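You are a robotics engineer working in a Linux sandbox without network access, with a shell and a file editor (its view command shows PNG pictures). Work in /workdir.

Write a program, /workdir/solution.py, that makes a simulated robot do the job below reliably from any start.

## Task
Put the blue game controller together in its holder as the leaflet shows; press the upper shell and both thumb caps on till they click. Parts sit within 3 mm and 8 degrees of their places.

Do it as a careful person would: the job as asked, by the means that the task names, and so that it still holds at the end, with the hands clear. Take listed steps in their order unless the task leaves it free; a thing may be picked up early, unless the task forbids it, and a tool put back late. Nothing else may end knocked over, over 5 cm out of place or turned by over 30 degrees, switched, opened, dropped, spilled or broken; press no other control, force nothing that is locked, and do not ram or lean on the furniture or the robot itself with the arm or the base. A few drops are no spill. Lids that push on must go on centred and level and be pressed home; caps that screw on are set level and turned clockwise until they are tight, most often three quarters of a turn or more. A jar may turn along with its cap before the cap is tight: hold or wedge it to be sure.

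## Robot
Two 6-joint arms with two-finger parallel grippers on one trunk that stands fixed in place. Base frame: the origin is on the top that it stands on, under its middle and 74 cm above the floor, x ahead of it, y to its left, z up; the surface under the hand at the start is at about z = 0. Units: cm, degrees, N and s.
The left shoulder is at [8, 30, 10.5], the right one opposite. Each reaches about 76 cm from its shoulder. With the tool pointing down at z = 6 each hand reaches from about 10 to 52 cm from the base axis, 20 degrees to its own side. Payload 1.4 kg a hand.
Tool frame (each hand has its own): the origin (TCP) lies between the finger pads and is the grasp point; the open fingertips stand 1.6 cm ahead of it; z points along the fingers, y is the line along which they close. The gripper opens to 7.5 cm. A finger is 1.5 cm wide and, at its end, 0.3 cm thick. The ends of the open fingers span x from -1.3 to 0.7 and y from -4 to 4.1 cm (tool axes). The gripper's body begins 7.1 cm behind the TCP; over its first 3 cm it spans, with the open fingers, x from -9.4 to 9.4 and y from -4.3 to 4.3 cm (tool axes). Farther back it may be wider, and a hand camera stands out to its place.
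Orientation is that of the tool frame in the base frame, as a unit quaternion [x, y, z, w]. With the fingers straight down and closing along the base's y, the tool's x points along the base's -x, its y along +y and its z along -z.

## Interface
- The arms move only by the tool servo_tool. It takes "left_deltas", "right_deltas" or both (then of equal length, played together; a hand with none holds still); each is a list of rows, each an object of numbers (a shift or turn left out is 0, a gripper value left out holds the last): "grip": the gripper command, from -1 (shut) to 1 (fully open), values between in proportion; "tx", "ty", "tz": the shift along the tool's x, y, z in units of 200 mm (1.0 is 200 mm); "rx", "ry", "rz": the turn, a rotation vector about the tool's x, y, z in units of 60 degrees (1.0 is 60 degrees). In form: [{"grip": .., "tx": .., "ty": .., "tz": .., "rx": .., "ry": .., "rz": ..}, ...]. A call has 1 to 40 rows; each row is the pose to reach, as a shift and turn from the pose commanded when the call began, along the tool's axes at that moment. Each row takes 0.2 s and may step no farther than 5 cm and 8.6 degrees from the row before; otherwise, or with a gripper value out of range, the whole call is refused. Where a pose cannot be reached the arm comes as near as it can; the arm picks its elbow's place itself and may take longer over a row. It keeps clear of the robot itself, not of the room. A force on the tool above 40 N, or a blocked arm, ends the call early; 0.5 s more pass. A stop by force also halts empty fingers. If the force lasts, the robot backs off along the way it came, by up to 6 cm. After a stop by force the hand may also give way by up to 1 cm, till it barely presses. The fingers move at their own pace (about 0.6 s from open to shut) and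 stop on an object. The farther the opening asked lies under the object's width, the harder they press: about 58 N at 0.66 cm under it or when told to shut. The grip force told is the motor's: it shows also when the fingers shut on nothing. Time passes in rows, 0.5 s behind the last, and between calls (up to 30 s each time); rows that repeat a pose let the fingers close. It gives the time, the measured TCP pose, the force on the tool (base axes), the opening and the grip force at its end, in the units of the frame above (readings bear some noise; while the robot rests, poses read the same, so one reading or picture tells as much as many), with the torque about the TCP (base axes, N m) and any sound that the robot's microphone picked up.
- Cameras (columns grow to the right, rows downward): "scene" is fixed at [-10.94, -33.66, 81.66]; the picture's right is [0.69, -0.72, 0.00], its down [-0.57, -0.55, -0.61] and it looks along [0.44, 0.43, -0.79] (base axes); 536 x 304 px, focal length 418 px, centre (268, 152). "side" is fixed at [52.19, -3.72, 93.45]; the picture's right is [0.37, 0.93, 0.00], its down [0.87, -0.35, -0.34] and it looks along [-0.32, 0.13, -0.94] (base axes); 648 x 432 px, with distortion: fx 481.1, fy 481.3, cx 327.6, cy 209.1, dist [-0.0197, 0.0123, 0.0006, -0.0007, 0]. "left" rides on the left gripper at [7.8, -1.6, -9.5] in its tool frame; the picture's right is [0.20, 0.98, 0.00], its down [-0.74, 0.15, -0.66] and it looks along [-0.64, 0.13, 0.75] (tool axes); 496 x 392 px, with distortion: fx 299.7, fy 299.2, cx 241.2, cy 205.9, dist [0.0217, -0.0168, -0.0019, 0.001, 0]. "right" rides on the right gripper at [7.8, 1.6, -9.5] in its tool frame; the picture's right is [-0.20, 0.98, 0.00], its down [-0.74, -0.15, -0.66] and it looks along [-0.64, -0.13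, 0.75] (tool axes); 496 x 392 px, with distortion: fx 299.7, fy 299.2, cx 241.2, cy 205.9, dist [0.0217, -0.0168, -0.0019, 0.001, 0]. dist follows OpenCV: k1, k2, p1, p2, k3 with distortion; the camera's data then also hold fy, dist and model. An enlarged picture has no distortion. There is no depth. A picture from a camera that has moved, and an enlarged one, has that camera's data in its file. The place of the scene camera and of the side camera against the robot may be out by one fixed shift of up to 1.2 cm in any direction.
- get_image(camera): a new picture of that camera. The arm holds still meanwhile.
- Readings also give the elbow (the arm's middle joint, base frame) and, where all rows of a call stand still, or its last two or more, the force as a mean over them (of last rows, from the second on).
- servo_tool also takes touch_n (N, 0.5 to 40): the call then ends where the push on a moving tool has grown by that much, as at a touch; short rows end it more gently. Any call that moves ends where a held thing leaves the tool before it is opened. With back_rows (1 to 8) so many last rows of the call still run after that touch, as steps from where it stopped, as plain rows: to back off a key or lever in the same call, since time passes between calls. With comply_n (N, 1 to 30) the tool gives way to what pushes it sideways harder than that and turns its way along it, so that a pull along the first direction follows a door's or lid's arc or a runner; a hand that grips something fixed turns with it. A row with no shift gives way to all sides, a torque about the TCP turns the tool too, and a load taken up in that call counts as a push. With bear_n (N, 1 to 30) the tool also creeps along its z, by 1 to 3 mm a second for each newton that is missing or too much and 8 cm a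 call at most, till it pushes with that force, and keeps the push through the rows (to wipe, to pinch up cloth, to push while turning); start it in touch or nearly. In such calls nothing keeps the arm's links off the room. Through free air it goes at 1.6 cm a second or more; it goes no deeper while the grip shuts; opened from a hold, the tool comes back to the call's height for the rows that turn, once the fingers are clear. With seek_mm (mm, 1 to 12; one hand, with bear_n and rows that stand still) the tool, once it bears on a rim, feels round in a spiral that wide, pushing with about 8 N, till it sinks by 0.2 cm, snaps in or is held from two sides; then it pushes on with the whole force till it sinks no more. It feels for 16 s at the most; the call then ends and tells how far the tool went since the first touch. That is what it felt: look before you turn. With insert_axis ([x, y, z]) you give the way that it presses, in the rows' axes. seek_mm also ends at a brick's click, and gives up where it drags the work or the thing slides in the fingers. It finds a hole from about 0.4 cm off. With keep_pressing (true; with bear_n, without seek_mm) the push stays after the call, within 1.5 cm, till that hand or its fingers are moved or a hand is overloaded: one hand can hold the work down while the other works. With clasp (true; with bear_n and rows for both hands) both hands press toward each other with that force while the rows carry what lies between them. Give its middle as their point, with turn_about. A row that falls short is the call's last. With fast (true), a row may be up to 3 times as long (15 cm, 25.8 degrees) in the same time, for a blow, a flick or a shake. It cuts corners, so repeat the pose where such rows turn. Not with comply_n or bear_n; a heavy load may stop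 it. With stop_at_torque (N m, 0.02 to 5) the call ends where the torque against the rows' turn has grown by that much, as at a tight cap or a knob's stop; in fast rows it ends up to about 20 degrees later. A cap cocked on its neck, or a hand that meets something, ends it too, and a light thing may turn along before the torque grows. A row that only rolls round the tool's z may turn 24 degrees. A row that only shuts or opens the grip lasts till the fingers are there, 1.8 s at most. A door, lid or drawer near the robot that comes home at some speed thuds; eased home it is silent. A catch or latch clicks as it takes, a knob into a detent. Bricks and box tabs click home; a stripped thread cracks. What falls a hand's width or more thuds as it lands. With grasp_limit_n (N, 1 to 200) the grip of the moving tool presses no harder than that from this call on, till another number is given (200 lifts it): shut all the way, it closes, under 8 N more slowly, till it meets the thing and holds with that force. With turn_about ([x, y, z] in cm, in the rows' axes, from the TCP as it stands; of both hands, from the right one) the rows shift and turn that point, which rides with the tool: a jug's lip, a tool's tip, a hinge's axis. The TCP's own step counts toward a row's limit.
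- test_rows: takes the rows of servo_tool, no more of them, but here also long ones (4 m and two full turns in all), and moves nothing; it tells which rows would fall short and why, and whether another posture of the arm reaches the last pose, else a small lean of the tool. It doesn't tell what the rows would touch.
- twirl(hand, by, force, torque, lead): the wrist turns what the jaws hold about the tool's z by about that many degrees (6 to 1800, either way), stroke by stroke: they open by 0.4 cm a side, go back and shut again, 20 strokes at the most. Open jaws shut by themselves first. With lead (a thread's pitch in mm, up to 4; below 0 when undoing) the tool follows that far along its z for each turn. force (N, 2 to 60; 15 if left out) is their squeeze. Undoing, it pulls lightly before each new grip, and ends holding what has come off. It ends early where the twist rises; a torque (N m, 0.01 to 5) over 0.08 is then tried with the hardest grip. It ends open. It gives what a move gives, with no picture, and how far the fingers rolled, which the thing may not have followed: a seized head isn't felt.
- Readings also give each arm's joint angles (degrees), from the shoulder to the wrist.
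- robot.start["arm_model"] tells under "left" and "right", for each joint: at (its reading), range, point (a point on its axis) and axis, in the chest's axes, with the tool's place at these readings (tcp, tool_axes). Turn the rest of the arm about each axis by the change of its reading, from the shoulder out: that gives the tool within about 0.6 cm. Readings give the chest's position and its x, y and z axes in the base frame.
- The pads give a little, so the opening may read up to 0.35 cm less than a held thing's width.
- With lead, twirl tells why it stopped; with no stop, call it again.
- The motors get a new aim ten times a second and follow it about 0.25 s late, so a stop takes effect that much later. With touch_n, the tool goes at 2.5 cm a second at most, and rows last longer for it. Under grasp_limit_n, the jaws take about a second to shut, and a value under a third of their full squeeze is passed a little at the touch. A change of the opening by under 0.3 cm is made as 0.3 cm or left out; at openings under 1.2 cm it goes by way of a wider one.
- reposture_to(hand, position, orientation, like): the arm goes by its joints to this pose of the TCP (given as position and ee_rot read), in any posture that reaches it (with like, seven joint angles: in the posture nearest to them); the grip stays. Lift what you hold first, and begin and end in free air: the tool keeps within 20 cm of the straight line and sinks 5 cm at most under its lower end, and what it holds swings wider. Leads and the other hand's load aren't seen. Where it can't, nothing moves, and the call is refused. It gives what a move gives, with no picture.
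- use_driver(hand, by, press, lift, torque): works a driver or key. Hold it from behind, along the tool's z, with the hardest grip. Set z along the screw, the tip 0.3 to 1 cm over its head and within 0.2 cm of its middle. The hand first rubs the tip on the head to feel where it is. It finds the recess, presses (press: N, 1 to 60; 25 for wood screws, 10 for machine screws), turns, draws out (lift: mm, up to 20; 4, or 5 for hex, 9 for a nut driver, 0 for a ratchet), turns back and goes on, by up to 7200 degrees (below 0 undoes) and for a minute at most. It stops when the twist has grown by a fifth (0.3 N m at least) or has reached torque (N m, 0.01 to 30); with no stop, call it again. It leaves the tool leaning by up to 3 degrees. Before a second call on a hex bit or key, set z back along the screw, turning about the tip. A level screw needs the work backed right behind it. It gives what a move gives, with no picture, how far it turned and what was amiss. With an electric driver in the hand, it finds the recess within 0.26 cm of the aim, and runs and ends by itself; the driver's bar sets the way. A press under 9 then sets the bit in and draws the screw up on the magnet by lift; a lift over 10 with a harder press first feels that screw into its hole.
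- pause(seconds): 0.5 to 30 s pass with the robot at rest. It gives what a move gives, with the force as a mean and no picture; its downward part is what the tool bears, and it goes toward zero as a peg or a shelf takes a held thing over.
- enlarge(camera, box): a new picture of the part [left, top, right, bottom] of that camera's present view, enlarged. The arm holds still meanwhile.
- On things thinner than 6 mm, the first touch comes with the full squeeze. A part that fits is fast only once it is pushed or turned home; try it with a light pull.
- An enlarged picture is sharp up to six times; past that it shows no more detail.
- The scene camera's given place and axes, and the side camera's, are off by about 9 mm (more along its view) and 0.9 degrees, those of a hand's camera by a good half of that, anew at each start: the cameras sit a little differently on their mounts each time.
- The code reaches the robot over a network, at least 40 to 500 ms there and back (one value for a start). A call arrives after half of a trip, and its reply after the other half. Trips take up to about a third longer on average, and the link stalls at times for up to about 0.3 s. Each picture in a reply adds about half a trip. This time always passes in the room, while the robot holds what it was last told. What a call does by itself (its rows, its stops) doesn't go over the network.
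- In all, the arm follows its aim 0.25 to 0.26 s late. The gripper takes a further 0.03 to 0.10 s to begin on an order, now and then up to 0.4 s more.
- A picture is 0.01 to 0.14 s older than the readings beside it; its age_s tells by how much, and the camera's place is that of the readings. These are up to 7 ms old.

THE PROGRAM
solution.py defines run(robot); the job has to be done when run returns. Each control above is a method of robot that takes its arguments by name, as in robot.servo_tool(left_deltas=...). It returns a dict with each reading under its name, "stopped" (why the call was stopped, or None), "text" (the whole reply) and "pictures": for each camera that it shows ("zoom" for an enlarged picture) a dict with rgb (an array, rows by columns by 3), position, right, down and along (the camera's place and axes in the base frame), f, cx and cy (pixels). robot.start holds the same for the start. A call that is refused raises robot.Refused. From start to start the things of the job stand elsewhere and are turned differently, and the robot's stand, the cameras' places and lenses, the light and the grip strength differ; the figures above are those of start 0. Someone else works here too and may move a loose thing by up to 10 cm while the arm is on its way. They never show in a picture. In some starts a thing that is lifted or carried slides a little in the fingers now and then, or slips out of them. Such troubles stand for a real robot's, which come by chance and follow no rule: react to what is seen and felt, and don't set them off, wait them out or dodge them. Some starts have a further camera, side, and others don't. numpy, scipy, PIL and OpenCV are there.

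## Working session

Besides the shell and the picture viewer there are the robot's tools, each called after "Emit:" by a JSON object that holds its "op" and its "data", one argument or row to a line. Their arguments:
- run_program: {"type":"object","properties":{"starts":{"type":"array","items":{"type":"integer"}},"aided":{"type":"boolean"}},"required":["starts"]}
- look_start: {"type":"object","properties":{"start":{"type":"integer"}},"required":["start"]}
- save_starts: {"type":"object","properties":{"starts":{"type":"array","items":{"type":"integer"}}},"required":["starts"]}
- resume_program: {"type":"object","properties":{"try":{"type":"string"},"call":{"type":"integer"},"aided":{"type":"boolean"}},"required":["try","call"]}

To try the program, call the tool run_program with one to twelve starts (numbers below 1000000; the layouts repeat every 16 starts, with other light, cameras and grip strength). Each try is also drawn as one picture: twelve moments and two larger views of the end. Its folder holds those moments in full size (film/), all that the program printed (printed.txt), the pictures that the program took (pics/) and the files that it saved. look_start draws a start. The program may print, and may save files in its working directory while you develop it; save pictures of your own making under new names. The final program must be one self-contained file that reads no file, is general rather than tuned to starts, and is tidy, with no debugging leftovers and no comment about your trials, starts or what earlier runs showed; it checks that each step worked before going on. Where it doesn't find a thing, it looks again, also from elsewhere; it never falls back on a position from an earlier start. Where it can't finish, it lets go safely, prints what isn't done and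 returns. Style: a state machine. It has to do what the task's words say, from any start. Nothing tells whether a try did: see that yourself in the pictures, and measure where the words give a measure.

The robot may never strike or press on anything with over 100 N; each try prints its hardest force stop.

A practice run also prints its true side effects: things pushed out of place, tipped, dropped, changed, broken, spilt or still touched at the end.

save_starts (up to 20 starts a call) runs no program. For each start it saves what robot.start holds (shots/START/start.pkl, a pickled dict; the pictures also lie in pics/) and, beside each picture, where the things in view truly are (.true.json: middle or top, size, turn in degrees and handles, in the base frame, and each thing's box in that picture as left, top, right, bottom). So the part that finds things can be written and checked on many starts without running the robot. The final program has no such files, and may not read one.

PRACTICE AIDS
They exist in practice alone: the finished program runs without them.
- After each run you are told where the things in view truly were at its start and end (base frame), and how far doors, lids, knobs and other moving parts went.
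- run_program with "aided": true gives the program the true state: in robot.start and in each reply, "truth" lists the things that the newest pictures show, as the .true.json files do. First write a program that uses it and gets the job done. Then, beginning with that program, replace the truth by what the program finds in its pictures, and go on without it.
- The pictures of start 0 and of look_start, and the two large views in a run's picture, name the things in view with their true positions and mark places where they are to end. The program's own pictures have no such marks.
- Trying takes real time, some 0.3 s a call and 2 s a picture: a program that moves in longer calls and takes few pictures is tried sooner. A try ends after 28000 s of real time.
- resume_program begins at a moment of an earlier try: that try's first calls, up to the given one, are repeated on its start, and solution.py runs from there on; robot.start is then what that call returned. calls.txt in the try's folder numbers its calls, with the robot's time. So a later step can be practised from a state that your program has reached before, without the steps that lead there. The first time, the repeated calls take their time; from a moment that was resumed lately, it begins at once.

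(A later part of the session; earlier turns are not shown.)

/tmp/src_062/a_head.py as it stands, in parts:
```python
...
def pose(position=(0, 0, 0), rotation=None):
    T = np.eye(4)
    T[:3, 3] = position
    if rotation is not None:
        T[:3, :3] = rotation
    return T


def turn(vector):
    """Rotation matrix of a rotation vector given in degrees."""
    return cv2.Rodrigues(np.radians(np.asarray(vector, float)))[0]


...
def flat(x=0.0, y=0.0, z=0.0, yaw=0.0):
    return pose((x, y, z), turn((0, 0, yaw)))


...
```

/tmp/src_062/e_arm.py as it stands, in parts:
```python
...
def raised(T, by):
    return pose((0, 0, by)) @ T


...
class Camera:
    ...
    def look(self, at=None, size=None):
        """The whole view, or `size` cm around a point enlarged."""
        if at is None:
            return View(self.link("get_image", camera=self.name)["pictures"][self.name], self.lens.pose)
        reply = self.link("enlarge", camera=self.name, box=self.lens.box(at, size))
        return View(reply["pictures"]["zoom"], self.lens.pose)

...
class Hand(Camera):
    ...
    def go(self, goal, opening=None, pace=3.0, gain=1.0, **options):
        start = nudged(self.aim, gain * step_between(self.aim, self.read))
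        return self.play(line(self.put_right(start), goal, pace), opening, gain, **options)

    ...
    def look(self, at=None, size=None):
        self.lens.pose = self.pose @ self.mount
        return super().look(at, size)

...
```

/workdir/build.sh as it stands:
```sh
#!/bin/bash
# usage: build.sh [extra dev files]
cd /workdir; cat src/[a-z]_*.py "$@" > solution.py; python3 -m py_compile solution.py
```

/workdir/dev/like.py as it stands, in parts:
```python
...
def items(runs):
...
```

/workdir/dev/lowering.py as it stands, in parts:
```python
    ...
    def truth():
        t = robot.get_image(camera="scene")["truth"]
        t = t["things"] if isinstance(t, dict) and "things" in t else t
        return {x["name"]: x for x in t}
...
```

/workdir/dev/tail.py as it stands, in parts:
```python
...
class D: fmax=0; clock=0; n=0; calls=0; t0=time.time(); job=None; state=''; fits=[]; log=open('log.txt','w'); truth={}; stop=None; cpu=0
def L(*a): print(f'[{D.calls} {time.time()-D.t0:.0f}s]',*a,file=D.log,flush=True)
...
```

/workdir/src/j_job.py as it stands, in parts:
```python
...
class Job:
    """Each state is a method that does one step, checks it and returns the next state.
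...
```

```bash
cd /workdir && cat dev/lowering.py; grep -n "" runs/063_start159/log.txt | sed -n 371,420p | cut -c1-220 | grep -v "#"
```

```text
import numpy as np
TRIALS = [(0,-.15),(0,-.15),(0,-.2),(0,-.25),(.1,-.2),(-.1,-.2),(0,-.3),(.2,-.2),(-.2,-.2),(0,-.4),(0,-.1),(0,-.1),(.3,-.2),(-.3,-.2),(0,-.5),(0,-.05),(0,0),(0,0),(0,.1)]
def run(robot):
    def move(d, pace):
        n = int(np.linalg.norm(d) / pace) + 1
        return robot.servo_tool(left_deltas=[dict(zip(("tx", "ty", "tz"), (np.array(d) * k / n / 20).tolist())) for k in range(1, n + 1)])
    def truth():
        t = robot.get_image(camera="scene")["truth"]
        t = t["things"] if isinstance(t, dict) and "things" in t else t
        return {x["name"]: x for x in t}
    for dx, dy in TRIALS:
        move((0, 0, -1), 1); move((dx, dy, 0), 1); move((0, 0, 1), 1)
        move((0, 0, .5), .3)
        u = truth()["upper controller shell"]
        r = move((0, 0, .75), .3)
        d = truth()["upper controller shell"]
        move((0, 0, -1.25), 0.3); move((-dx, -dy, -2.5), 1)
        t = truth()
        m = [(v["yaw"], v["tilt"]) for k, v in sorted(t.items()) if "motor" in k]
        print(dx, dy, u["centre"], u["yaw"], u["tilt"], d["centre"], d["tilt"], np.round(r["left_ft_force"], 0), m, t["lower controller shell"]["centre"])
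        if any(tilt > 8 for _, tilt in m): break
        move((0, 0, 2.5), 1)
371:[476 501s] == carry upper shell (t 474)
375:[480 511s]   miss [-0.3  -0.56  5.07  0.64 -0.86 -0.03] F [ 4.1 -3.4  0. ] grip [ 0.04 -0.04  0.29 -0.44 -0.08 -0.2 ] err [-0.13 -0.12  0.09  3.94  3.68 -1.03]
376:[480 511s] == insert upper shell (t 0)
379:[484 520s]   miss [-0.03  0.07  0.92 -0.64  0.43 -0.67] F [-5.7  2.5 -1.9] grip [ 0.04 -0.04  0.3  -0.64 -0.14 -0.31] err [-0.17 -0.08  0.12  3.68  3.53 -1.37]
382:[487 527s]   miss [-0.    0.18  0.81 -0.09  0.34 -0.04] F [-1.5  0.3 -1.1] grip [ 0.04 -0.04  0.3  -0.6  -0.14 -0.29] err [-0.19  0.03  0.11  3.58  3.46 -1.32]
385:[490 534s]   miss [0.03 0.18 0.87 0.07 0.08 0.52] F [-1.3  0.7 -0.5] grip [ 0.04 -0.04  0.3  -0.66 -0.13 -0.3 ] err [-0.21  0.07  0.13  3.56  3.49 -1.06]
388:[493 540s]   miss [ 0.    0.05  0.85  0.13 -0.14  0.18] F [-5.   3.3 -1.1] grip [ 0.04 -0.04  0.3  -0.6  -0.14 -0.28] err [-0.19  0.09  0.13  3.58  3.44 -1.09]
391:[497 549s]   miss [-0.01 -0.03  0.18 -0.14  0.64  0.12] F [-0.4 -0.3  2.4] grip [ 0.06 -0.03  0.28 -0.65 -0.13 -0.17] err [-0.17  0.1   0.11  3.16  3.82 -1.14]
392:[497 549s] == release upper shell (t 0)
393:[501 556s] == inspect upper shell (t 508)
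396:[504 561s]   reckoned off [ 0.01 -0.02  0.09] shift [0. 0. 0.]
397:[504 561s] == press upper shell (t 0)
399:[524 587s]   SAYS ['heard: snap']
400:[526 592s]   bore 26.6
401:[526 592s] == inspect upper shell (t 543)
404:[529 596s]   reckoned off [ 0.01 -0.02 -0.03] shift [-0. -0.  0.]
405:[529 596s] == next_part upper shell (t 0)
406:[529 596s] == plan left thumb cap (t 0)
407:[529 596s]   move left left thumb cap cost 0.0 (60, 2.0, [0.0, 0.0]) open 3.6 tool yaw -60 tilt 0 from [20.07  5.31  0.  ] tilt 0 spot None  
408:[529 596s] == approach left thumb cap (t 0)
410:[533 601s]   move left left thumb cap cost -2.5 (60, 2.0, [0.0, 0.0]) open 3.6 tool yaw -60 tilt 0 from [19.64  4.79  0.  ] tilt 0 spot None  AT
411:[534 601s] == come_down left thumb cap (t 0)
415:[542 605s] == grasp left thumb cap (t 557)
418:[545 610s] == carry left thumb cap (t 562)
```

```bash
cd /workdir && cat > dev/again.py <<'EOF'
# repeat the upper shell's insertion, reading the motors' true state after each (aided)
RESUME=[('/workdir/runs/063_start159',476,'carry'),('/workdir/runs/063_start156',459,'carry'),('/workdir/runs/063_start154',348,'carry')]
D.rounds=0; _rng=np.random.default_rng(1)
def _again(s):
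    if s.link.clicks: L('CLICKED'); return None
    h=s.hand
    h.go(raised(h.pose,1.5),pace=0.4,gain=0.0); h.go(raised(h.pose,7),gain=0.0)
    D.truth={}; s.bench.cameras[0].look()
    L('ROUND',D.rounds,[(k[:3],np.round(v['centre'],2).tolist(),v['yaw'],v['tilt']) for k,v in sorted(D.truth.items()) if 'motor' in k or 'lower' in k])
    D.rounds+=1
    if D.rounds>=10: return None
    a=_rng.uniform(0,360); h.go(pose(turn((0,0,a))@(5,0,2))@h.pose@flat(yaw=_rng.uniform(-20,20)))
    return s.carry
Job.release=_again
EOF
./build.sh dev/tail.py dev/again.py
```

```text
(no output)
```

Emit:
{"op": "resume_program", "data": {
  "try": "063_start159",
  "call": 476,
  "aided": true
}}

```text
start 159: the program ran to its end; ended at 842 s after 265 calls; force stops 0; side effects: gp upper is still touched; picture: runs/077_start159/film.png
truly, at the start (base frame, cm): red rumble motor middle [25.1, 12.7, 1.2], turned 132.0 degrees; yellow rumble motor middle [25.4, 1.3, 1.2], turned -96.0 degrees; battery pack middle [58.7, 39.5, 0.6], turned 100.0 degrees; controller board middle [37.7, 33.9, 1.1], turned 164.0 degrees; cross key middle [18.6, -11.1, 0.9], turned -39.0 degrees; orange key row middle [15.0, 2.5, 0.9], turned -106.0 degrees; upper controller shell middle [40.0, -10.1, 1.0], turned -90.0 degrees; thumb cap middle [20.3, 5.7, 0.9], turned -108.0 degrees; thumb cap middle [51.2, -12.6, 0.9], turned 27.0 degrees; small board rest middle [46.5, 31.0, 0.7], turned -90.0 degrees; key switch middle [32.8, -30.5, 0.8], turned -90.0 degrees; keypad board middle [47.0, -35.0, 2.4], turned -90.0 degrees; key switch middle [33.2, -25.5, 0.8], turned -90.0 degrees; key switch middle [33.2, -35.5, 0.8], turned -90.0 degrees; long board rest middle [47.0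, -35.0, 0.7], turned -90.0 degrees; key switch middle [27.4, -30.5, 0.8], turned -90.0 degrees
truly, at the end (base frame, cm): red rumble motor middle [34.3, 18.0, 2.1], turned 140.0 degrees; yellow rumble motor middle [34.4, 6.2, 2.1], turned -69.0 degrees; controller board middle [38.6, 12.1, 3.2], turned -90.0 degrees; cross key middle [37.7, 12.1, 3.2], turned 90.0 degrees; orange key row middle [40.0, 12.1, 3.2], turned -90.0 degrees; upper controller shell middle [36.6, 12.2, 10.8], turned -90.0 degrees; thumb cap middle [20.3, 5.7, 0.9], turned -108.0 degrees; thumb cap middle [51.2, -12.6, 0.9], turned 27.0 degrees; lower controller shell middle [36.8, 12.1, 1.7], turned -90.0 degrees; keypad board middle [47.0, -35.0, 2.4], turned -90.0 degrees; key switch middle [32.8, -30.5, 0.8], turned -90.0 degrees; key switch middle [33.2, -25.5, 0.8], turned -90.0 degrees; long board rest middle [47.0, -35.0, 0.7], turned -90.0 degrees; key switch middle [33.2, -35.5, 0.8], turned -90.0 degrees; key switch middle [27.4, -30.5, 0.8], turned -90.0 degrees; key switch middle [27.0, -25.5, 0.8], turned -90.0 degrees
```

```bash
cd /workdir && grep -E "miss|ROUND|CLICK|PRINT|STOP" runs/077_start159/log.txt | cut -c1-200 | sed -E 's/grip.*//'
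```

```text
[480 297s]   miss [-0.39 -0.45  5.06  0.57 -0.67  0.09] F [-0.3 -0.8 -0.7] 
[484 309s]   miss [ 0.05  0.06  1.01 -0.74  0.42 -0.15] F [-1.9  1.3  0.2] 
[487 315s]   miss [ 0.1   0.19  0.94 -0.29  0.19 -0.02] F [ 0.2 -0.9 -0.5] 
[490 321s]   miss [ 0.06  0.15  0.81 -0.2   0.25  0.02] F [ 0.3 -0.1  2.3] 
[493 328s]   miss [-0.06 -0.02  0.7   0.01  0.23 -0.16] F [ 0.9 -1.4 -0.2] 
[497 336s]   miss [-0.14  0.01  0.46 -0.14  0.51 -0.13] F [ 1.5 -1.   0.2] 
[501 346s]   miss [-0.02 -0.    0.49  0.15  0.56  0.18] F [1.8 0.5 0.2] 
[504 356s]   miss [ 0.02 -0.08  0.12  0.15 -0.11  0.33] F [ 1.4 -1.2  4.3] 
[507 366s] ROUND 0 [('low', [36.8, 12.1, 1.7], -90.0, 0), ('red', [34.3, 18.0, 2.1], 139.0, 0), ('yel', [34.3, 6.1, 2.1], -66.0, 0)]
[512 376s]   miss [-0.22 -0.14  4.27  0.43 -0.46 -0.46] F [-1.7  0.2 -1.3] 
[516 386s]   miss [ 0.04  0.08  0.9  -0.25  0.77  0.26] F [-0.1  0.2 -0.3] 
[519 393s]   miss [ 0.06  0.11  0.52 -0.32  0.38  0.4 ] F [ 1.  -0.3 -0.1] 
[522 401s]   miss [-0.01  0.05  0.69 -0.03  0.44 -0.01] F [-1.2  1.2 -0.3] 
[526 409s]   miss [ 0.03 -0.13  0.72 -0.2   0.05 -0.12] F [ 0.6 -0.2 -0.5] 
[530 417s]   miss [-0.04 -0.09  0.75 -0.11  0.22 -0.1 ] F [ 0.1 -0.9  0. ] 
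[533 424s]   miss [ 0.   -0.04  0.11 -0.24 -0.15  0.09] F [ 1.4 -1.   1.6] 
[536 431s] ROUND 1 [('low', [36.8, 12.0, 1.7], -90.0, 0), ('red', [34.3, 17.9, 2.1], 140.0, 0), ('yel', [34.3, 6.1, 2.1], -66.0, 0)]
[541 441s]   miss [-0.11  0.03  4.37  0.24 -0.34  0.13] F [-2.3  1.3 -0.7] 
[545 451s]   miss [ 0.   -0.04  0.9  -0.09  0.53  0.05] F [-0.8  0.4  1.4] 
[548 459s]   miss [0.   0.07 0.66 0.09 0.48 0.05] F [-0.6  1.1 -0.2] 
[552 468s]   miss [ 0.05  0.11  0.52 -0.   -0.    0.06] F [ 0.9 -0.4 -0.7] 
[555 476s]   miss [-0.03 -0.05  0.11 -0.33 -0.27  0.22] F [0.9 0.2 3. ] 
[558 485s] ROUND 2 [('low', [36.8, 12.0, 1.7], -90.0, 0), ('red', [34.4, 18.0, 2.1], 142.0, 0), ('yel', [34.3, 6.1, 2.1], -66.0, 0)]
[563 494s]   miss [-0.05  0.02  4.32  0.55  0.19  0.03] F [-0.9  1.1 -1.9] 
[567 504s]   miss [-0.14  0.1   0.69  0.21  0.03 -0.44] F [-2.3  1.1 -1.4] 
[570 511s]   miss [ 0.02 -0.01  0.9  -0.07 -0.36 -0.  ] F [-1.7  1.  -1.4] 
[574 519s]   miss [ 0.01  0.04  0.64 -0.25  0.25 -0.09] F [-2.4  2.3  0.7] 
[577 528s]   miss [-0.03 -0.04  0.11 -0.05 -0.64 -0.  ] F [ 2.9 -2.3  3.5] 
[580 536s] ROUND 3 [('low', [36.8, 12.0, 1.7], -90.0, 0), ('red', [34.4, 18.0, 2.1], 143.0, 0), ('yel', [34.4, 6.1, 2.1], -66.0, 0)]
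[585 547s]   miss [-0.21 -0.08  4.44  0.44  0.04 -0.32] F [ 3.8 -2.7  1.4] 
[589 557s]   miss [ 0.06  0.19  0.91 -0.64  0.09 -0.09] F [ 3.5 -1.7  0.6] 
[592 565s]   miss [ 0.08  0.18  0.82 -0.1   0.1   0.45] F [-4.7  3.7 -1.2] 
[595 572s]   miss [ 0.06  0.11  0.78 -0.13  0.1   0.21] F [ 0.8 -0.4  0.2] 
[598 579s]   miss [ 0.05  0.08  0.78 -0.07  0.19  0.19] F [-1.3  1.8 -1.1] 
[602 587s]   miss [ 0.12  0.02  0.78 -0.29 -0.13  0.22] F [ 1.2 -1.3  0.1] 
[606 595s]   miss [ 0.02 -0.08  0.67 -0.14  0.14 -0.02] F [ 1.1 -0.9  0.7] 
[609 603s]   miss [-0.02 -0.03  0.17  0.42 -0.45  0.09] F [ 2.3 -1.5  4. ] 
[612 611s] ROUND 4 [('low', [36.8, 12.0, 1.7], -90.0, 0), ('red', [34.4, 18.0, 2.1], 143.0, 0), ('yel', [34.4, 6.1, 2.1], -66.0, 0)]
[617 620s]   miss [-0.28 -0.2   4.18  0.29  0.75  0.01] F [ 1.3 -1.1  0.9] 
[621 629s]   miss [ 0.09  0.12  0.89 -0.42 -0.23  0.09] F [ 1.4 -0.7  1.7] 
[624 636s]   miss [ 0.04  0.16  0.78 -0.26  0.33  0.1 ] F [-0.5  0.9 -0.7] 
[627 643s]   miss [ 0.04  0.09  0.81 -0.01  0.03  0.17] F [-0.9  0.7 -0.6] 
[630 650s]   miss [ 0.01 -0.03  0.79  0.04  0.2  -0.25] F [-2.   2.4 -2. ] 
[634 658s]   miss [ 0.03 -0.09  0.73 -0.13 -0.02 -0.33] F [ 0.9 -0.8  0.5] 
[637 666s]   miss [-0.06  0.06  0.2   0.24 -0.07 -0.34] F [ 0.  -0.1  3.2] 
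[640 674s] ROUND 5 [('low', [36.8, 12.0, 1.7], -90.0, 0), ('red', [34.3, 18.0, 2.1], 140.0, 0), ('yel', [34.3, 6.0, 2.1], -67.0, 0)]
[645 682s]   miss [-0.15 -0.17  4.45  0.43  0.12  0.13] F [-2.4  1.7 -1.6] 
[649 692s]   miss [ 0.08  0.2   0.81 -0.22  0.72 -0.39] F [-1.4  0.7 -0.7] 
[652 699s]   miss [ 0.15  0.22  0.77 -0.17  0.52  0.3 ] F [-4.6  3.4 -2.4] 
[655 705s]   miss [ 0.05  0.06  0.76 -0.06  0.3   0.24] F [ 1.1 -0.4 -0.4] 
[659 713s]   miss [-0.1  -0.01  0.39 -0.16  0.2  -0.19] F [ 5.  -2.4  1.2] 
[662 722s]   miss [-0.02 -0.01  0.12 -0.18 -0.64 -0.1 ] F [-2.7  2.4  0.6] 
[665 729s] ROUND 6 [('low', [36.8, 12.0, 1.7], -90.0, 0), ('red', [34.3, 18.0, 2.1], 140.0, 0), ('yel', [34.3, 6.0, 2.1], -67.0, 0)]
[670 738s]   miss [-0.05 -0.05  4.41  0.12 -0.21 -0.04] F [-0.3 -0.5  0. ] 
[674 748s]   miss [-0.02 -0.02  0.89  0.06  0.54 -0.13] F [ 2.  -1.8  0.4] 
[677 755s]   miss [-0.06  0.03  0.75  0.08  0.65 -0.14] F [ 1.4 -0.9  0.4] 
[681 763s]   miss [ 0.    0.03  0.34 -0.12  0.5   0.19] F [ 2.4 -0.9  1.7] 
[684 773s]   miss [ 0.01 -0.04  0.05 -0.17 -0.42  0.43] F [ 1.4 -0.3  5.3] 
[687 781s] ROUND 7 [('low', [36.8, 12.0, 1.7], -90.0, 0), ('red', [34.3, 18.0, 2.1], 139.0, 0), ('yel', [34.4, 6.2, 2.1], -69.0, 0)]
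[692 790s]   miss [-0.18  0.05  4.41  0.18 -0.64 -0.02] F [-0.8  0.5  0.1] 
[696 800s]   miss [ 0.   -0.09  0.85  0.03  0.67 -0.37] F [0.1 0.1 0. ] 
[699 807s]   miss [-0.09  0.04  0.49 -0.17  0.45  0.07] F [ 4.6 -2.8 -0.3] 
[702 816s]   miss [-0.07  0.07  0.62  0.1   0.69 -0.07] F [ 3.8 -2.5 -0.4] 
[705 823s]   miss [ 0.    0.04  0.89 -0.16 -0.23  0.09] F [ 4.6 -1.8  0. ] 
[709 831s]   miss [ 0.05  0.01  0.84  0.02 -0.55  0.08] F [0.7 0.  0.3] 
[712 839s]   miss [-0.02 -0.01  0.08 -0.06 -0.44  0.21] F [0.7 0.5 3.2] 
[715 848s] ROUND 8 [('low', [36.8, 12.0, 1.7], -90.0, 0), ('red', [34.3, 18.0, 2.1], 140.0, 0), ('yel', [34.4, 6.2, 2.1], -69.0, 0)]
[720 858s]   miss [-0.06  0.01  4.31  0.25 -0.18  0.15] F [ 1.7 -0.7 -0.7] 
[724 867s]   miss [-0.02 -0.02  0.94 -0.44  0.41 -0.45] F [-0.1  0.  -0.3] 
[727 874s]   miss [ 0.07  0.03  0.89 -0.28 -0.04  0.17] F [ 0.8 -0.1 -0.1] 
[731 881s]   miss [ 0.12 -0.05  0.7  -0.47 -0.13  0.18] F [-0.1  0.6  1.1] 
[735 888s]   miss [ 0.03 -0.08  0.66  0.12 -0.04  0.11] F [0.1 0.8 0.1] 
[738 896s]   miss [-0.02 -0.04  0.12  0.03 -0.07  0.28] F [ 0.3 -0.7  2.7] 
[741 904s] ROUND 9 [('low', [36.8, 12.1, 1.7], -90.0, 0), ('red', [34.3, 18.0, 2.1], 140.0, 0), ('yel', [34.4, 6.2, 2.1], -69.0, 0)]
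```

```bash
cd /workdir && rm -rf /tmp/src_077 && cp -r src /tmp/src_077 && ./build.sh dev/tail.py && tail -3 solution.py && df -h /workdir | tail -1
```

```text
    else:
        pickle.dump(dict(robot.start),open('start.pkl','wb')); D.job=job=Job(spy)
    job.run(); L('END')
/dev/vda        252G   36G   46G  45% /
```

Emit:
{"op": "run_program", "data": {
  "starts": [164,165,166,167,168,169,170,171,172,173,174,175]
}}

```text
start 164: the program ran to its end; ended at 1434 s after 1083 calls; force stops 1, the hardest at 40 N; side effects: none; picture: runs/078_start164/film.png
truly, at the start (base frame, cm): red rumble motor middle [39.0, 39.5, 1.2], turned 83.0 degrees; yellow rumble motor middle [21.1, 39.5, 1.2], turned -130.0 degrees; battery pack middle [34.8, 30.7, 0.6], turned -79.0 degrees; controller board middle [36.0, 30.3, 2.2], turned 178.0 degrees; cross key middle [34.5, -3.1, 0.9], turned -56.0 degrees; orange key row middle [27.1, -5.9, 0.9], turned -124.0 degrees; upper controller shell middle [19.7, 13.4, 1.0], turned -172.0 degrees; thumb cap middle [48.1, 7.7, 0.9], turned -91.0 degrees; thumb cap middle [48.7, 20.3, 0.9], turned 156.0 degrees; small board rest middle [46.5, 31.0, 0.7], turned -90.0 degrees; keypad board middle [47.0, -35.0, 2.4], turned -90.0 degrees; key switch middle [33.2, -35.5, 0.8], turned -90.0 degrees; long board rest middle [47.0, -35.0, 0.7], turned -90.0 degrees; lower controller shell middle [36.8, 12.0, 1.7], turned -90.0 degrees; keypad case middle [36.2, -50.0, 1.0], turned -90.0 degrees; leaflet middle [62.6, 15.8, 13.3], turned -89.0 degrees
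truly, at the end (base frame, cm): red rumble motor middle [34.3, 17.9, 2.1], turned 69.0 degrees; yellow rumble motor middle [34.3, 6.0, 2.1], turned 163.0 degrees; controller board middle [38.5, 11.9, 3.2], turned -90.0 degrees; cross key middle [37.7, 11.9, 3.2], turned 90.0 degrees; orange key row middle [39.9, 12.0, 3.2], turned 90.0 degrees; upper controller shell middle [36.8, 12.0, 2.8], turned -90.0 degrees; thumb cap middle [38.5, 16.9, 4.3], turned -134.0 degrees; thumb cap middle [38.5, 6.9, 4.3], turned -37.0 degrees; key switch middle [32.8, -30.5, 0.8], turned -90.0 degrees; small board rest middle [46.5, 31.0, 0.7], turned -90.0 degrees; keypad board middle [47.0, -35.0, 2.4], turned -90.0 degrees; key switch middle [33.2, -35.5, 0.8], turned -90.0 degrees; long board rest middle [47.0, -35.0, 0.7], turned -90.0 degrees; lower controller shell middle [36.8, 12.0, 1.7], turned -90.0 degrees; keypad case middle [36.2, -50.0, 1.0], turned -90.0 degrees; leaflet middle [62.6, 15.8, 13.3], turned -89.0 degrees
battery: stopped in row 8 (left hand): the held thing left the tool; the commanded pose is now the measured one
board: slipped out of the fingers
battery: stopped in row 1 (left hand): the force on the tool passed its limit at 40 N (the readings are from after the stop); the commanded pose is now the measured one
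battery: it has shifted in the fingers
battery: it has shifted in the fingers
right thumb cap: the right thumb cap has gone from under the hand
the controller is assembled

start 165: the program ran to its end; ended at 664 s after 659 calls; force stops 0; side effects: none; picture: runs/078_start165/film.png
truly, at the start (base frame, cm): red rumble motor middle [12.6, -0.5, 1.2], turned 64.0 degrees; yellow rumble motor middle [25.0, 39.2, 1.2], turned -55.0 degrees; battery pack middle [23.4, 5.5, 0.6], turned 101.0 degrees; controller board middle [44.3, 36.4, 2.0], turned 112.0 degrees; cross key middle [24.7, 17.8, 0.9], turned 168.0 degrees; orange key row middle [59.8, -13.0, 0.9], turned -153.0 degrees; upper controller shell middle [32.6, -8.7, 1.0], turned -107.0 degrees; thumb cap middle [47.0, 5.5, 0.9], turned 83.0 degrees; thumb cap middle [15.6, 7.7, 0.9], turned 145.0 degrees; small board rest middle [44.7, 28.6, 0.7], turned -102.0 degrees; key switch middle [32.8, -30.5, 0.8], turned -90.0 degrees; keypad board middle [47.0, -35.0, 2.4], turned -90.0 degrees; key switch middle [33.2, -25.5, 0.8], turned -90.0 degrees; key switch middle [33.2, -35.5, 0.8], turned -90.0 degrees; key switch middle [27.0, -35.5, 0.8], turned -90.0 degrees; lower controller shell middle [36.8, 12.0, 1.7], turned -90.0 degrees
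truly, at the end (base frame, cm): red rumble motor middle [34.2, 18.0, 2.1], turned 110.0 degrees; yellow rumble motor middle [34.2, 6.1, 2.1], turned -84.0 degrees; battery pack middle [38.4, 12.0, 1.5], turned 90.0 degrees; controller board middle [38.4, 12.0, 3.2], turned -90.0 degrees; cross key middle [37.6, 12.1, 3.2], turned -179.0 degrees; orange key row middle [39.9, 12.0, 3.2], turned -90.0 degrees; upper controller shell middle [36.7, 12.0, 2.8], turned -90.0 degrees; thumb cap middle [38.4, 17.0, 4.3], turned 38.0 degrees; thumb cap middle [38.5, 7.0, 4.3], turned -156.0 degrees; small board rest middle [44.7, 28.6, 0.7], turned -102.0 degrees; key switch middle [32.8, -30.5, 0.8], turned -90.0 degrees; keypad board middle [47.0, -35.0, 2.4], turned -90.0 degrees; long board rest middle [47.0, -35.0, 0.7], turned -90.0 degrees; key switch middle [33.2, -35.5, 0.8], turned -90.0 degrees; key switch middle [27.0, -35.5, 0.8], turned -90.0 degrees; lower controller shell middle [36.7, 12.0, 1.7], turned -90.0 degrees
the controller is assembled

start 166: the program ran to its end; ended at 627 s after 639 calls; force stops 0; side effects: none; picture: runs/078_start166/film.png
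truly, at the start (base frame, cm): red rumble motor middle [42.4, -2.8, 1.2], turned 23.0 degrees; yellow rumble motor middle [18.1, 19.4, 1.2], turned 71.0 degrees; battery pack middle [36.7, 25.6, 0.6], turned 65.0 degrees; controller board middle [21.2, 9.1, 1.1], turned 73.0 degrees; cross key middle [13.9, 7.4, 0.9], turned 14.0 degrees; orange key row middle [29.2, -12.9, 0.9], turned 34.0 degrees; upper controller shell middle [40.5, -13.9, 1.0], turned -94.0 degrees; thumb cap middle [27.0, -2.1, 0.9], turned 95.0 degrees; thumb cap middle [49.0, 16.3, 0.9], turned -34.0 degrees; small board rest middle [46.5, 31.0, 0.7], turned -90.0 degrees; key switch middle [32.8, -30.5, 0.8], turned -90.0 degrees; key switch middle [33.2, -25.5, 0.8], turned -90.0 degrees; keypad board middle [47.0, -35.0, 2.4], turned -90.0 degrees; key switch middle [33.2, -35.5, 0.8], turned -90.0 degrees; long board rest middle [47.0, -35.0, 0.7], turned -90.0 degrees; key switch middle [27.4, -30.5, 0.8], turned -90.0 degrees
truly, at the end (base frame, cm): red rumble motor middle [34.2, 17.9, 2.1], turned 98.0 degrees; yellow rumble motor middle [34.3, 6.0, 2.1], turned 54.0 degrees; battery pack middle [38.5, 12.0, 1.5], turned 90.0 degrees; controller board middle [38.5, 11.9, 3.2], turned -91.0 degrees; cross key middle [37.6, 11.9, 3.2], turned 90.0 degrees; orange key row middle [39.9, 11.9, 3.2], turned 89.0 degrees; upper controller shell middle [36.7, 11.9, 2.8], turned -90.0 degrees; thumb cap middle [38.5, 16.9, 4.3], turned 114.0 degrees; thumb cap middle [38.4, 6.9, 4.3], turned 84.0 degrees; small board rest middle [46.5, 31.0, 0.7], turned -90.0 degrees; key switch middle [32.8, -30.5, 0.8], turned -90.0 degrees; keypad board middle [47.0, -35.0, 2.4], turned -90.0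 degrees; key switch middle [33.2, -25.5, 0.8], turned -90.0 degrees; key switch middle [33.2, -35.5, 0.8], turned -90.0 degrees; long board rest middle [47.0, -35.0, 0.7], turned -90.0 degrees; key switch middle [27.4, -30.5, 0.8], turned -90.0 degrees
left thumb cap: the left thumb cap has gone from under the hand
the controller is assembled

start 167: the program ran to its end; ended at 672 s after 690 calls; force stops 0; side effects: none; picture: runs/078_start167/film.png
truly, at the start (base frame, cm): red rumble motor middle [16.6, 0.3, 1.2], turned 105.0 degrees; yellow rumble motor middle [45.6, 20.8, 1.2], turned 177.0 degrees; battery pack middle [30.4, 39.7, 0.6], turned -94.0 degrees; controller board middle [18.3, 30.5, 1.1], turned -88.0 degrees; cross key middle [13.1, 24.4, 0.9], turned -93.0 degrees; orange key row middle [28.1, 10.0, 0.9], turned -105.0 degrees; upper controller shell middle [35.4, -6.4, 1.0], turned -86.0 degrees; thumb cap middle [37.1, -23.3, 0.9], turned -83.0 degrees; thumb cap middle [23.3, -9.0, 0.9], turned 172.0 degrees; small board rest middle [46.5, 31.0, 0.7], turned -90.0 degrees; key switch middle [32.8, -30.5, 0.8], turned -90.0 degrees; keypad board middle [47.0, -35.0, 2.4], turned -90.0 degrees; key switch middle [33.2, -25.5, 0.8], turned -90.0 degrees; key switch middle [33.2, -35.5, 0.8], turned -90.0 degrees; key switch middle [27.4, -30.5, 0.8], turned -90.0 degrees; key switch middle [27.0, -25.5, 0.8], turned -90.0 degrees
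truly, at the end (base frame, cm): red rumble motor middle [34.2, 17.9, 2.1], turned 149.0 degrees; yellow rumble motor middle [34.3, 6.1, 2.1], turned -138.0 degrees; battery pack middle [38.5, 12.1, 1.5], turned -90.0 degrees; controller board middle [38.5, 12.0, 3.2], turned -91.0 degrees; cross key middle [37.6, 12.1, 3.2], turned -1.0 degrees; orange key row middle [39.9, 12.0, 3.2], turned -91.0 degrees; upper controller shell middle [36.7, 12.1, 2.8], turned -90.0 degrees; thumb cap middle [38.4, 7.0, 4.3], turned 49.0 degrees; thumb cap middle [38.5, 17.0, 4.3], turned 125.0 degrees; small board rest middle [46.5, 31.0, 0.7], turned -90.0 degrees; key switch middle [32.8, -30.5, 0.8], turned -90.0 degrees; key switch middle [33.2, -25.5, 0.8], turned -90.0 degrees; keypad board middle [47.0, -35.0, 2.4], turned -90.0 degrees; key switch middle [33.2, -35.5, 0.8], turned -90.0 degrees; long board rest middle [47.0, -35.0, 0.7], turned -90.0 degrees; key switch middle [27.4, -30.5, 0.8], turned -90.0 degrees
upper shell: the upper shell isn't where it was seen
the controller is assembled

start 168: the program ran to its end; ended at 735 s after 580 calls; force stops 0; side effects: none; picture: runs/078_start168/film.png
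truly, at the start (base frame, cm): red rumble motor middle [31.7, 0.2, 1.2], turned 5.0 degrees; yellow rumble motor middle [26.0, 32.3, 1.2], turned -80.0 degrees; battery pack middle [34.9, 25.9, 0.6], turned 16.0 degrees; controller board middle [15.0, 24.5, 1.1], turned 93.0 degrees; cross key middle [16.0, 6.4, 0.9], turned -84.0 degrees; orange key row middle [13.9, -9.3, 0.9], turned 161.0 degrees; upper controller shell middle [33.2, -17.4, 1.0], turned -5.0 degrees; thumb cap middle [45.5, 5.5, 0.9], turned -147.0 degrees; thumb cap middle [44.0, 11.3, 0.9], turned -25.0 degrees; small board rest middle [41.5, 31.0, 0.7], turned -90.0 degrees; keypad board middle [42.0, -35.0, 2.4], turned -90.0 degrees; key switch middle [27.8, -30.5, 0.8], turned -90.0 degrees; key switch middle [28.2, -25.5, 0.8], turned -90.0 degrees; key switch middle [22.4, -30.5, 0.8], turned -90.0 degrees; lower controller shell middle [31.8, 12.0, 1.7], turned -90.0 degrees; keypad case middle [31.2, -50.0, 1.0], turned -90.0 degrees
truly, at the end (base frame, cm): red rumble motor middle [29.3, 17.9, 2.1], turned 79.0 degrees; yellow rumble motor middle [29.4, 6.1, 2.1], turned -119.0 degrees; battery pack middle [33.5, 12.0, 1.5], turned -90.0 degrees; controller board middle [33.5, 12.0, 3.2], turned -90.0 degrees; cross key middle [32.7, 12.1, 3.2], turned 0.0 degrees; orange key row middle [34.9, 12.0, 3.2], turned -90.0 degrees; upper controller shell middle [31.8, 12.0, 2.8], turned -90.0 degrees; thumb cap middle [33.5, 17.0, 4.3], turned -43.0 degrees; thumb cap middle [33.5, 7.0, 4.3], turned 50.0 degrees; small board rest middle [41.5, 31.0, 0.7], turned -90.0 degrees; keypad board middle [42.0, -35.0, 2.4], turned -90.0 degrees; key switch middle [27.8, -30.5, 0.8], turned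 -90.0 degrees; key switch middle [28.2, -25.5, 0.8], turned -90.0 degrees; key switch middle [22.4, -30.5, 0.8], turned -90.0 degrees; lower controller shell middle [31.8, 12.0, 1.7], turned -90.0 degrees; keypad case middle [31.2, -50.0, 1.0], turned -90.0 degrees
yellow motor: the yellow motor isn't where it was seen
the controller is assembled

start 169: the program ran to its end; ended at 605 s after 568 calls; force stops 0; side effects: none; picture: runs/078_start169/film.png
truly, at the start (base frame, cm): red rumble motor middle [38.8, 36.4, 1.2], turned 155.0 degrees; yellow rumble motor middle [49.4, 15.3, 1.2], turned -8.0 degrees; battery pack middle [46.4, 25.4, 0.6], turned 115.0 degrees; controller board middle [20.9, 25.8, 1.1], turned -4.0 degrees; cross key middle [38.9, 29.6, 0.9], turned -44.0 degrees; orange key row middle [11.5, 5.1, 0.9], turned 11.0 degrees; upper controller shell middle [34.2, -4.0, 1.0], turned 31.0 degrees; thumb cap middle [46.9, -11.2, 0.9], turned 75.0 degrees; thumb cap middle [24.7, 18.3, 0.9], turned -88.0 degrees; keypad board middle [47.0, -30.0, 2.4], turned -90.0 degrees; key switch middle [33.2, -30.5, 0.8], turned -90.0 degrees; long board rest middle [47.0, -30.0, 0.7], turned -90.0 degrees; key switch middle [32.8, -25.5, 0.8], turned -90.0 degrees; small board rest middle [46.5, 36.0, 0.7], turned -90.0 degrees; lower controller shell middle [36.8, 17.0, 1.7], turned -90.0 degrees; key switch middle [27.0, -30.5, 0.8], turned -90.0 degrees
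truly, at the end (base frame, cm): red rumble motor middle [34.3, 22.9, 2.1], turned 141.0 degrees; yellow rumble motor middle [34.2, 11.1, 2.1], turned 83.0 degrees; battery pack middle [38.5, 17.0, 1.5], turned 90.0 degrees; controller board middle [38.5, 16.9, 3.2], turned -90.0 degrees; cross key middle [37.7, 16.9, 3.2], turned 0.0 degrees; orange key row middle [39.9, 16.9, 3.2], turned 90.0 degrees; upper controller shell middle [36.7, 17.0, 2.8], turned -90.0 degrees; thumb cap middle [38.5, 11.9, 4.3], turned 164.0 degrees; thumb cap middle [38.4, 21.9, 4.3], turned -55.0 degrees; keypad board middle [47.0, -30.0, 2.4], turned -90.0 degrees; key switch middle [33.2, -30.5, 0.8], turned -90.0 degrees; key switch middle [32.8, -25.5, 0.8], turned -90.0 degrees; long board rest middle [47.0, -30.0, 0.7], turned -90.0 degrees; small board rest middle [46.5, 36.0, 0.7], turned -90.0 degrees; lower controller shell middle [36.7, 17.0, 1.7], turned -90.0 degrees; key switch middle [27.0, -30.5, 0.8], turned -90.0 degrees
battery: the fingers stand 4.2 cm apart, not 4.8
battery: slipped out of the fingers
the controller is assembled

start 170: the program ran to its end; ended at 635 s after 596 calls; force stops 0; side effects: none; picture: runs/078_start170/film.png
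truly, at the start (base frame, cm): red rumble motor middle [18.4, -0.4, 1.2], turned 168.0 degrees; yellow rumble motor middle [41.9, 26.0, 1.2], turned 65.0 degrees; battery pack middle [16.9, 14.2, 0.6], turned -94.0 degrees; controller board middle [54.5, 40.7, 1.1], turned 159.0 degrees; cross key middle [25.1, -4.7, 0.9], turned 128.0 degrees; orange key row middle [44.7, 4.5, 0.9], turned -128.0 degrees; upper controller shell middle [35.8, -9.6, 1.0], turned -99.0 degrees; thumb cap middle [20.7, 21.2, 0.9], turned 47.0 degrees; thumb cap middle [45.7, -1.4, 0.9], turned 115.0 degrees; key switch middle [32.8, -30.5, 0.8], turned -90.0 degrees; keypad board middle [47.0, -35.0, 2.4], turned -90.0 degrees; key switch middle [33.2, -25.5, 0.8], turned -90.0 degrees; key switch middle [33.2, -35.5, 0.8], turned -90.0 degrees; small board rest middle [49.5, 33.1, 0.7], turned -89.0 degrees; key switch middle [27.4, -30.5, 0.8], turned -90.0 degrees; key switch middle [27.0, -25.5, 0.8], turned -90.0 degrees
truly, at the end (base frame, cm): red rumble motor middle [34.3, 17.9, 2.1], turned -164.0 degrees; yellow rumble motor middle [34.2, 6.0, 2.1], turned 32.0 degrees; battery pack middle [38.5, 11.9, 1.5], turned -90.0 degrees; controller board middle [38.4, 11.9, 3.2], turned -90.0 degrees; cross key middle [37.6, 11.9, 3.2], turned 180.0 degrees; orange key row middle [39.9, 11.9, 3.2], turned -90.0 degrees; upper controller shell middle [36.7, 11.9, 2.8], turned -90.0 degrees; thumb cap middle [38.4, 6.9, 4.3], turned 60.0 degrees; thumb cap middle [38.5, 16.9, 4.3], turned -105.0 degrees; key switch middle [32.8, -30.5, 0.8], turned -90.0 degrees; key switch middle [33.2, -25.5, 0.8], turned -90.0 degrees; keypad board middle [47.0, -35.0, 2.4], turned -90.0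 degrees; key switch middle [33.2, -35.5, 0.8], turned -90.0 degrees; small board rest middle [49.5, 33.1, 0.7], turned -89.0 degrees; key switch middle [27.4, -30.5, 0.8], turned -90.0 degrees; key switch middle [27.0, -25.5, 0.8], turned -90.0 degrees
the controller is assembled

start 171: the program ran to its end; ended at 813 s after 718 calls; force stops 0; side effects: none; picture: runs/078_start171/film.png
truly, at the start (base frame, cm): red rumble motor middle [13.5, 57.3, 1.2], turned -106.0 degrees; yellow rumble motor middle [38.7, 54.0, 1.2], turned 92.0 degrees; battery pack middle [21.2, 47.1, 0.6], turned -157.0 degrees; controller board middle [33.4, 65.6, 1.1], turned -143.0 degrees; cross key middle [27.4, 34.0, 0.9], turned 126.0 degrees; orange key row middle [17.7, 20.7, 0.9], turned 35.0 degrees; upper controller shell middle [36.4, 18.0, 1.0], turned 150.0 degrees; thumb cap middle [49.8, 46.8, 0.9], turned 6.0 degrees; thumb cap middle [17.9, 37.5, 0.9], turned -47.0 degrees; keypad case middle [36.2, -20.0, 1.0], turned -90.0 degrees; keypad battery middle [46.5, -43.5, 0.5], turned -90.0 degrees; keypad cover middle [27.0, -20.0, 0.6], turned -90.0 degrees; small board rest middle [40.3, 62.3, 0.7], turned -72.0 degrees; leaflet middle [63.6, -20.0, 13.3], turned -90.0 degrees; key switch middle [33.2, -5.5, 0.8], turned -90.0 degrees; keypad board middle [47.0, -5.0, 2.4], turned -90.0 degrees
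truly, at the end (base frame, cm): red rumble motor middle [34.2, 47.9, 2.1], turned -152.0 degrees; yellow rumble motor middle [34.2, 36.1, 2.1], turned 95.0 degrees; battery pack middle [38.4, 41.9, 1.5], turned 90.0 degrees; controller board middle [38.4, 41.9, 3.2], turned -90.0 degrees; cross key middle [37.6, 41.9, 3.2], turned 90.0 degrees; orange key row middle [39.8, 41.9, 3.2], turned 90.0 degrees; upper controller shell middle [36.7, 42.0, 2.8], turned -90.0 degrees; thumb cap middle [38.4, 46.9, 4.3], turned -9.0 degrees; thumb cap middle [38.4, 36.9, 4.3], turned -121.0 degrees; keypad case middle [36.2, -20.0, 1.0], turned -90.0 degrees; keypad battery middle [46.5, -43.5, 0.5], turned -90.0 degrees; keypad cover middle [27.0, -20.0, 0.6], turned -90.0 degrees; small board rest middle [40.3, 62.2, 0.7], turned -71.0 degrees; leaflet middle [63.6, -20.0, 13.3], turned -90.0 degrees; key switch middle [33.2, -5.5, 0.8], turned -90.0 degrees; keypad board middle [47.0, -5.0, 2.4], turned -90.0 degrees
yellow motor: it has shifted in the fingers
yellow motor: stopped in row 13 (left hand): the arm was blocked; the commanded pose is now the measured one
yellow motor: it has shifted in the fingers
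upper shell: stopped in row 5 (left hand): the held thing left the tool; the commanded pose is now the measured one
upper shell: slipped out of the fingers
the controller is assembled

start 172: the program ran to its end; ended at 683 s after 635 calls; force stops 0; side effects: none; picture: runs/078_start172/film.png
truly, at the start (base frame, cm): red rumble motor middle [18.1, -6.0, 1.2], turned -178.0 degrees; yellow rumble motor middle [26.5, 13.9, 1.2], turned 137.0 degrees; battery pack middle [35.7, 36.7, 0.6], turned -159.0 degrees; controller board middle [20.3, 24.5, 1.1], turned -92.0 degrees; cross key middle [45.9, 5.8, 0.9], turned 115.0 degrees; orange key row middle [22.2, -12.5, 0.9], turned 6.0 degrees; upper controller shell middle [40.4, -9.4, 1.0], turned 88.0 degrees; thumb cap middle [27.0, -7.3, 0.9], turned -56.0 degrees; thumb cap middle [49.7, 11.4, 0.9], turned -116.0 degrees; small board rest middle [46.5, 31.0, 0.7], turned -90.0 degrees; key switch middle [32.8, -30.5, 0.8], turned -90.0 degrees; keypad board middle [47.0, -35.0, 2.4], turned -90.0 degrees; key switch middle [33.2, -25.5, 0.8], turned -90.0 degrees; key switch middle [33.2, -35.5, 0.8], turned -90.0 degrees; long board rest middle [47.0, -35.0, 0.7], turned -90.0 degrees; key switch middle [27.4, -30.5, 0.8], turned -90.0 degrees
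truly, at the end (base frame, cm): red rumble motor middle [34.3, 18.0, 2.1], turned 155.0 degrees; yellow rumble motor middle [34.2, 6.0, 2.1], turned 153.0 degrees; battery pack middle [38.4, 12.0, 1.5], turned 90.0 degrees; controller board middle [38.4, 11.9, 3.2], turned -90.0 degrees; cross key middle [37.6, 11.9, 3.2], turned -180.0 degrees; orange key row middle [39.8, 11.9, 3.2], turned 90.0 degrees; upper controller shell middle [36.7, 12.0, 2.8], turned -90.0 degrees; thumb cap middle [38.4, 16.9, 4.3], turned -114.0 degrees; thumb cap middle [38.4, 6.9, 4.3], turned 20.0 degrees; small board rest middle [46.5, 31.0, 0.7], turned -90.0 degrees; key switch middle [32.8, -30.5, 0.8], turned -90.0 degrees; keypad board middle [47.0, -35.0, 2.4], turned -90.0 degrees; key switch middle [33.2, -25.5, 0.8], turned -90.0 degrees; long board rest middle [47.0, -35.0, 0.7], turned -90.0 degrees; key switch middle [33.2, -35.5, 0.8], turned -90.0 degrees; key switch middle [27.4, -30.5, 0.8], turned -90.0 degrees
the controller is assembled

start 173: the program ran to its end; ended at 668 s after 538 calls; force stops 0; side effects: none; picture: runs/078_start173/film.png
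truly, at the start (base frame, cm): red rumble motor middle [28.4, 47.9, 1.2], turned 146.0 degrees; yellow rumble motor middle [16.1, 45.5, 1.2], turned 161.0 degrees; battery pack middle [16.8, 38.8, 0.6], turned -160.0 degrees; controller board middle [33.9, 35.9, 1.1], turned -171.0 degrees; cross key middle [27.1, 14.1, 0.9], turned 20.0 degrees; orange key row middle [24.8, 24.4, 0.9], turned 169.0 degrees; upper controller shell middle [30.1, -0.5, 1.0], turned -117.0 degrees; thumb cap middle [16.7, 17.0, 0.9], turned -53.0 degrees; thumb cap middle [26.2, 19.6, 0.9], turned -64.0 degrees; keypad board middle [47.0, -25.0, 2.4], turned -90.0 degrees; lower controller shell middle [36.8, 22.0, 1.7], turned -90.0 degrees; long board rest middle [47.0, -25.0, 0.7], turned -90.0 degrees; keypad case middle [36.2, -40.0, 1.0], turned -90.0 degrees; key switch middle [32.8, -20.5, 0.8], turned -90.0 degrees; small board rest middle [46.5, 41.0, 0.7], turned -90.0 degrees; key switch middle [27.4, -20.5, 0.8], turned -90.0 degrees
truly, at the end (base frame, cm): red rumble motor middle [34.2, 28.0, 2.1], turned 174.0 degrees; yellow rumble motor middle [34.2, 16.1, 2.1], turned 161.0 degrees; battery pack middle [38.4, 22.1, 1.5], turned 90.0 degrees; controller board middle [38.4, 22.0, 3.2], turned -90.0 degrees; cross key middle [37.6, 22.0, 3.2], turned 90.0 degrees; orange key row middle [39.9, 22.0, 3.2], turned 90.0 degrees; upper controller shell middle [36.7, 22.1, 2.8], turned -90.0 degrees; thumb cap middle [38.4, 27.0, 4.3], turned -21.0 degrees; thumb cap middle [38.4, 17.0, 4.3], turned -64.0 degrees; keypad board middle [47.0, -25.0, 2.4], turned -90.0 degrees; lower controller shell middle [36.7, 22.1, 1.7], turned -90.0 degrees; long board rest middle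 [47.0, -25.0, 0.7], turned -90.0 degrees; keypad case middle [36.2, -40.0, 1.0], turned -90.0 degrees; key switch middle [32.8, -20.5, 0.8], turned -90.0 degrees; small board rest middle [46.5, 41.0, 0.7], turned -90.0 degrees; key switch middle [27.4, -20.5, 0.8], turned -90.0 degrees
the controller is assembled

start 174: the program ran to its end; ended at 576 s after 547 calls; force stops 0; side effects: none; picture: runs/078_start174/film.png
truly, at the start (base frame, cm): red rumble motor middle [23.6, 7.5, 1.2], turned 67.0 degrees; yellow rumble motor middle [28.5, 33.9, 1.2], turned -85.0 degrees; battery pack middle [17.2, 17.7, 0.6], turned -85.0 degrees; controller board middle [37.7, 30.8, 1.1], turned -180.0 degrees; cross key middle [14.5, 1.6, 0.9], turned -145.0 degrees; orange key row middle [45.6, 7.5, 0.9], turned 1.0 degrees; upper controller shell middle [38.6, -7.8, 1.0], turned 89.0 degrees; thumb cap middle [29.3, -4.7, 0.9], turned 112.0 degrees; thumb cap middle [23.9, 0.6, 0.9], turned -120.0 degrees; keypad board middle [47.0, -30.0, 2.4], turned -90.0 degrees; key switch middle [33.2, -30.5, 0.8], turned -90.0 degrees; long board rest middle [47.0, -30.0, 0.7], turned -90.0 degrees; key switch middle [32.8, -25.5, 0.8], turned -90.0 degrees; small board rest middle [46.5, 36.0, 0.7], turned -90.0 degrees; key switch middle [33.2, -20.5, 0.8], turned -90.0 degrees; lower controller shell middle [36.8, 17.0, 1.7], turned -90.0 degrees
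truly, at the end (base frame, cm): red rumble motor middle [34.3, 22.9, 2.1], turned 111.0 degrees; yellow rumble motor middle [34.2, 11.0, 2.1], turned -113.0 degrees; battery pack middle [38.5, 16.9, 1.5], turned -90.0 degrees; controller board middle [38.5, 16.9, 3.2], turned -90.0 degrees; cross key middle [37.6, 16.9, 3.2], turned 180.0 degrees; orange key row middle [39.9, 16.9, 3.2], turned -90.0 degrees; upper controller shell middle [36.8, 16.9, 2.8], turned -90.0 degrees; thumb cap middle [38.4, 11.9, 4.3], turned 67.0 degrees; thumb cap middle [38.5, 21.9, 4.3], turned -61.0 degrees; keypad board middle [47.0, -30.0, 2.4], turned -90.0 degrees; key switch middle [33.2, -30.5, 0.8], turned -90.0 degrees; long board rest middle [47.0, -30.0, 0.7], turned -90.0 degrees; key switch middle [32.8, -25.5, 0.8], turned -90.0 degrees; small board rest middle [46.5, 36.0, 0.7], turned -90.0 degrees; key switch middle [33.2, -20.5, 0.8], turned -90.0 degrees; lower controller shell middle [36.8, 16.9, 1.7], turned -90.0 degrees
the controller is assembled

start 175: the program ran to its end; ended at 726 s after 717 calls; force stops 0; side effects: none; picture: runs/078_start175/film.png
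truly, at the start (base frame, cm): red rumble motor middle [25.1, 12.7, 1.2], turned 132.0 degrees; yellow rumble motor middle [25.4, 1.3, 1.2], turned -96.0 degrees; battery pack middle [58.7, 39.5, 0.6], turned 100.0 degrees; controller board middle [37.7, 33.9, 1.1], turned 164.0 degrees; cross key middle [18.6, -11.1, 0.9], turned -39.0 degrees; orange key row middle [15.0, 2.5, 0.9], turned -106.0 degrees; upper controller shell middle [40.0, -10.1, 1.0], turned -90.0 degrees; thumb cap middle [20.3, 5.7, 0.9], turned -108.0 degrees; thumb cap middle [51.2, -12.6, 0.9], turned 27.0 degrees; small board rest middle [46.5, 31.0, 0.7], turned -90.0 degrees; key switch middle [32.8, -30.5, 0.8], turned -90.0 degrees; keypad board middle [47.0, -35.0, 2.4], turned -90.0 degrees; key switch middle [33.2, -25.5, 0.8], turned -90.0 degrees; key switch middle [33.2, -35.5, 0.8], turned -90.0 degrees; long board rest middle [47.0, -35.0, 0.7], turned -90.0 degrees; key switch middle [27.4, -30.5, 0.8], turned -90.0 degrees
truly, at the end (base frame, cm): red rumble motor middle [34.3, 18.0, 2.1], turned 148.0 degrees; yellow rumble motor middle [34.3, 6.1, 2.1], turned -65.0 degrees; battery pack middle [38.5, 12.0, 1.5], turned 90.0 degrees; controller board middle [38.5, 12.0, 3.2], turned -91.0 degrees; cross key middle [37.7, 12.0, 3.2], turned 89.0 degrees; orange key row middle [39.9, 12.0, 3.2], turned -91.0 degrees; upper controller shell middle [36.7, 12.1, 2.8], turned -90.0 degrees; thumb cap middle [38.5, 17.0, 4.3], turned -80.0 degrees; thumb cap middle [38.4, 7.0, 4.3], turned -156.0 degrees; small board rest middle [46.5, 31.0, 0.7], turned -90.0 degrees; key switch middle [32.8, -30.5, 0.8], turned -90.0 degrees; keypad board middle [47.0, -35.0, 2.4],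 turned -90.0 degrees; key switch middle [33.2, -25.5, 0.8], turned -90.0 degrees; long board rest middle [47.0, -35.0, 0.7], turned -90.0 degrees; key switch middle [33.2, -35.5, 0.8], turned -90.0 degrees; key switch middle [27.4, -30.5, 0.8], turned -90.0 degrees
the controller is assembled
```

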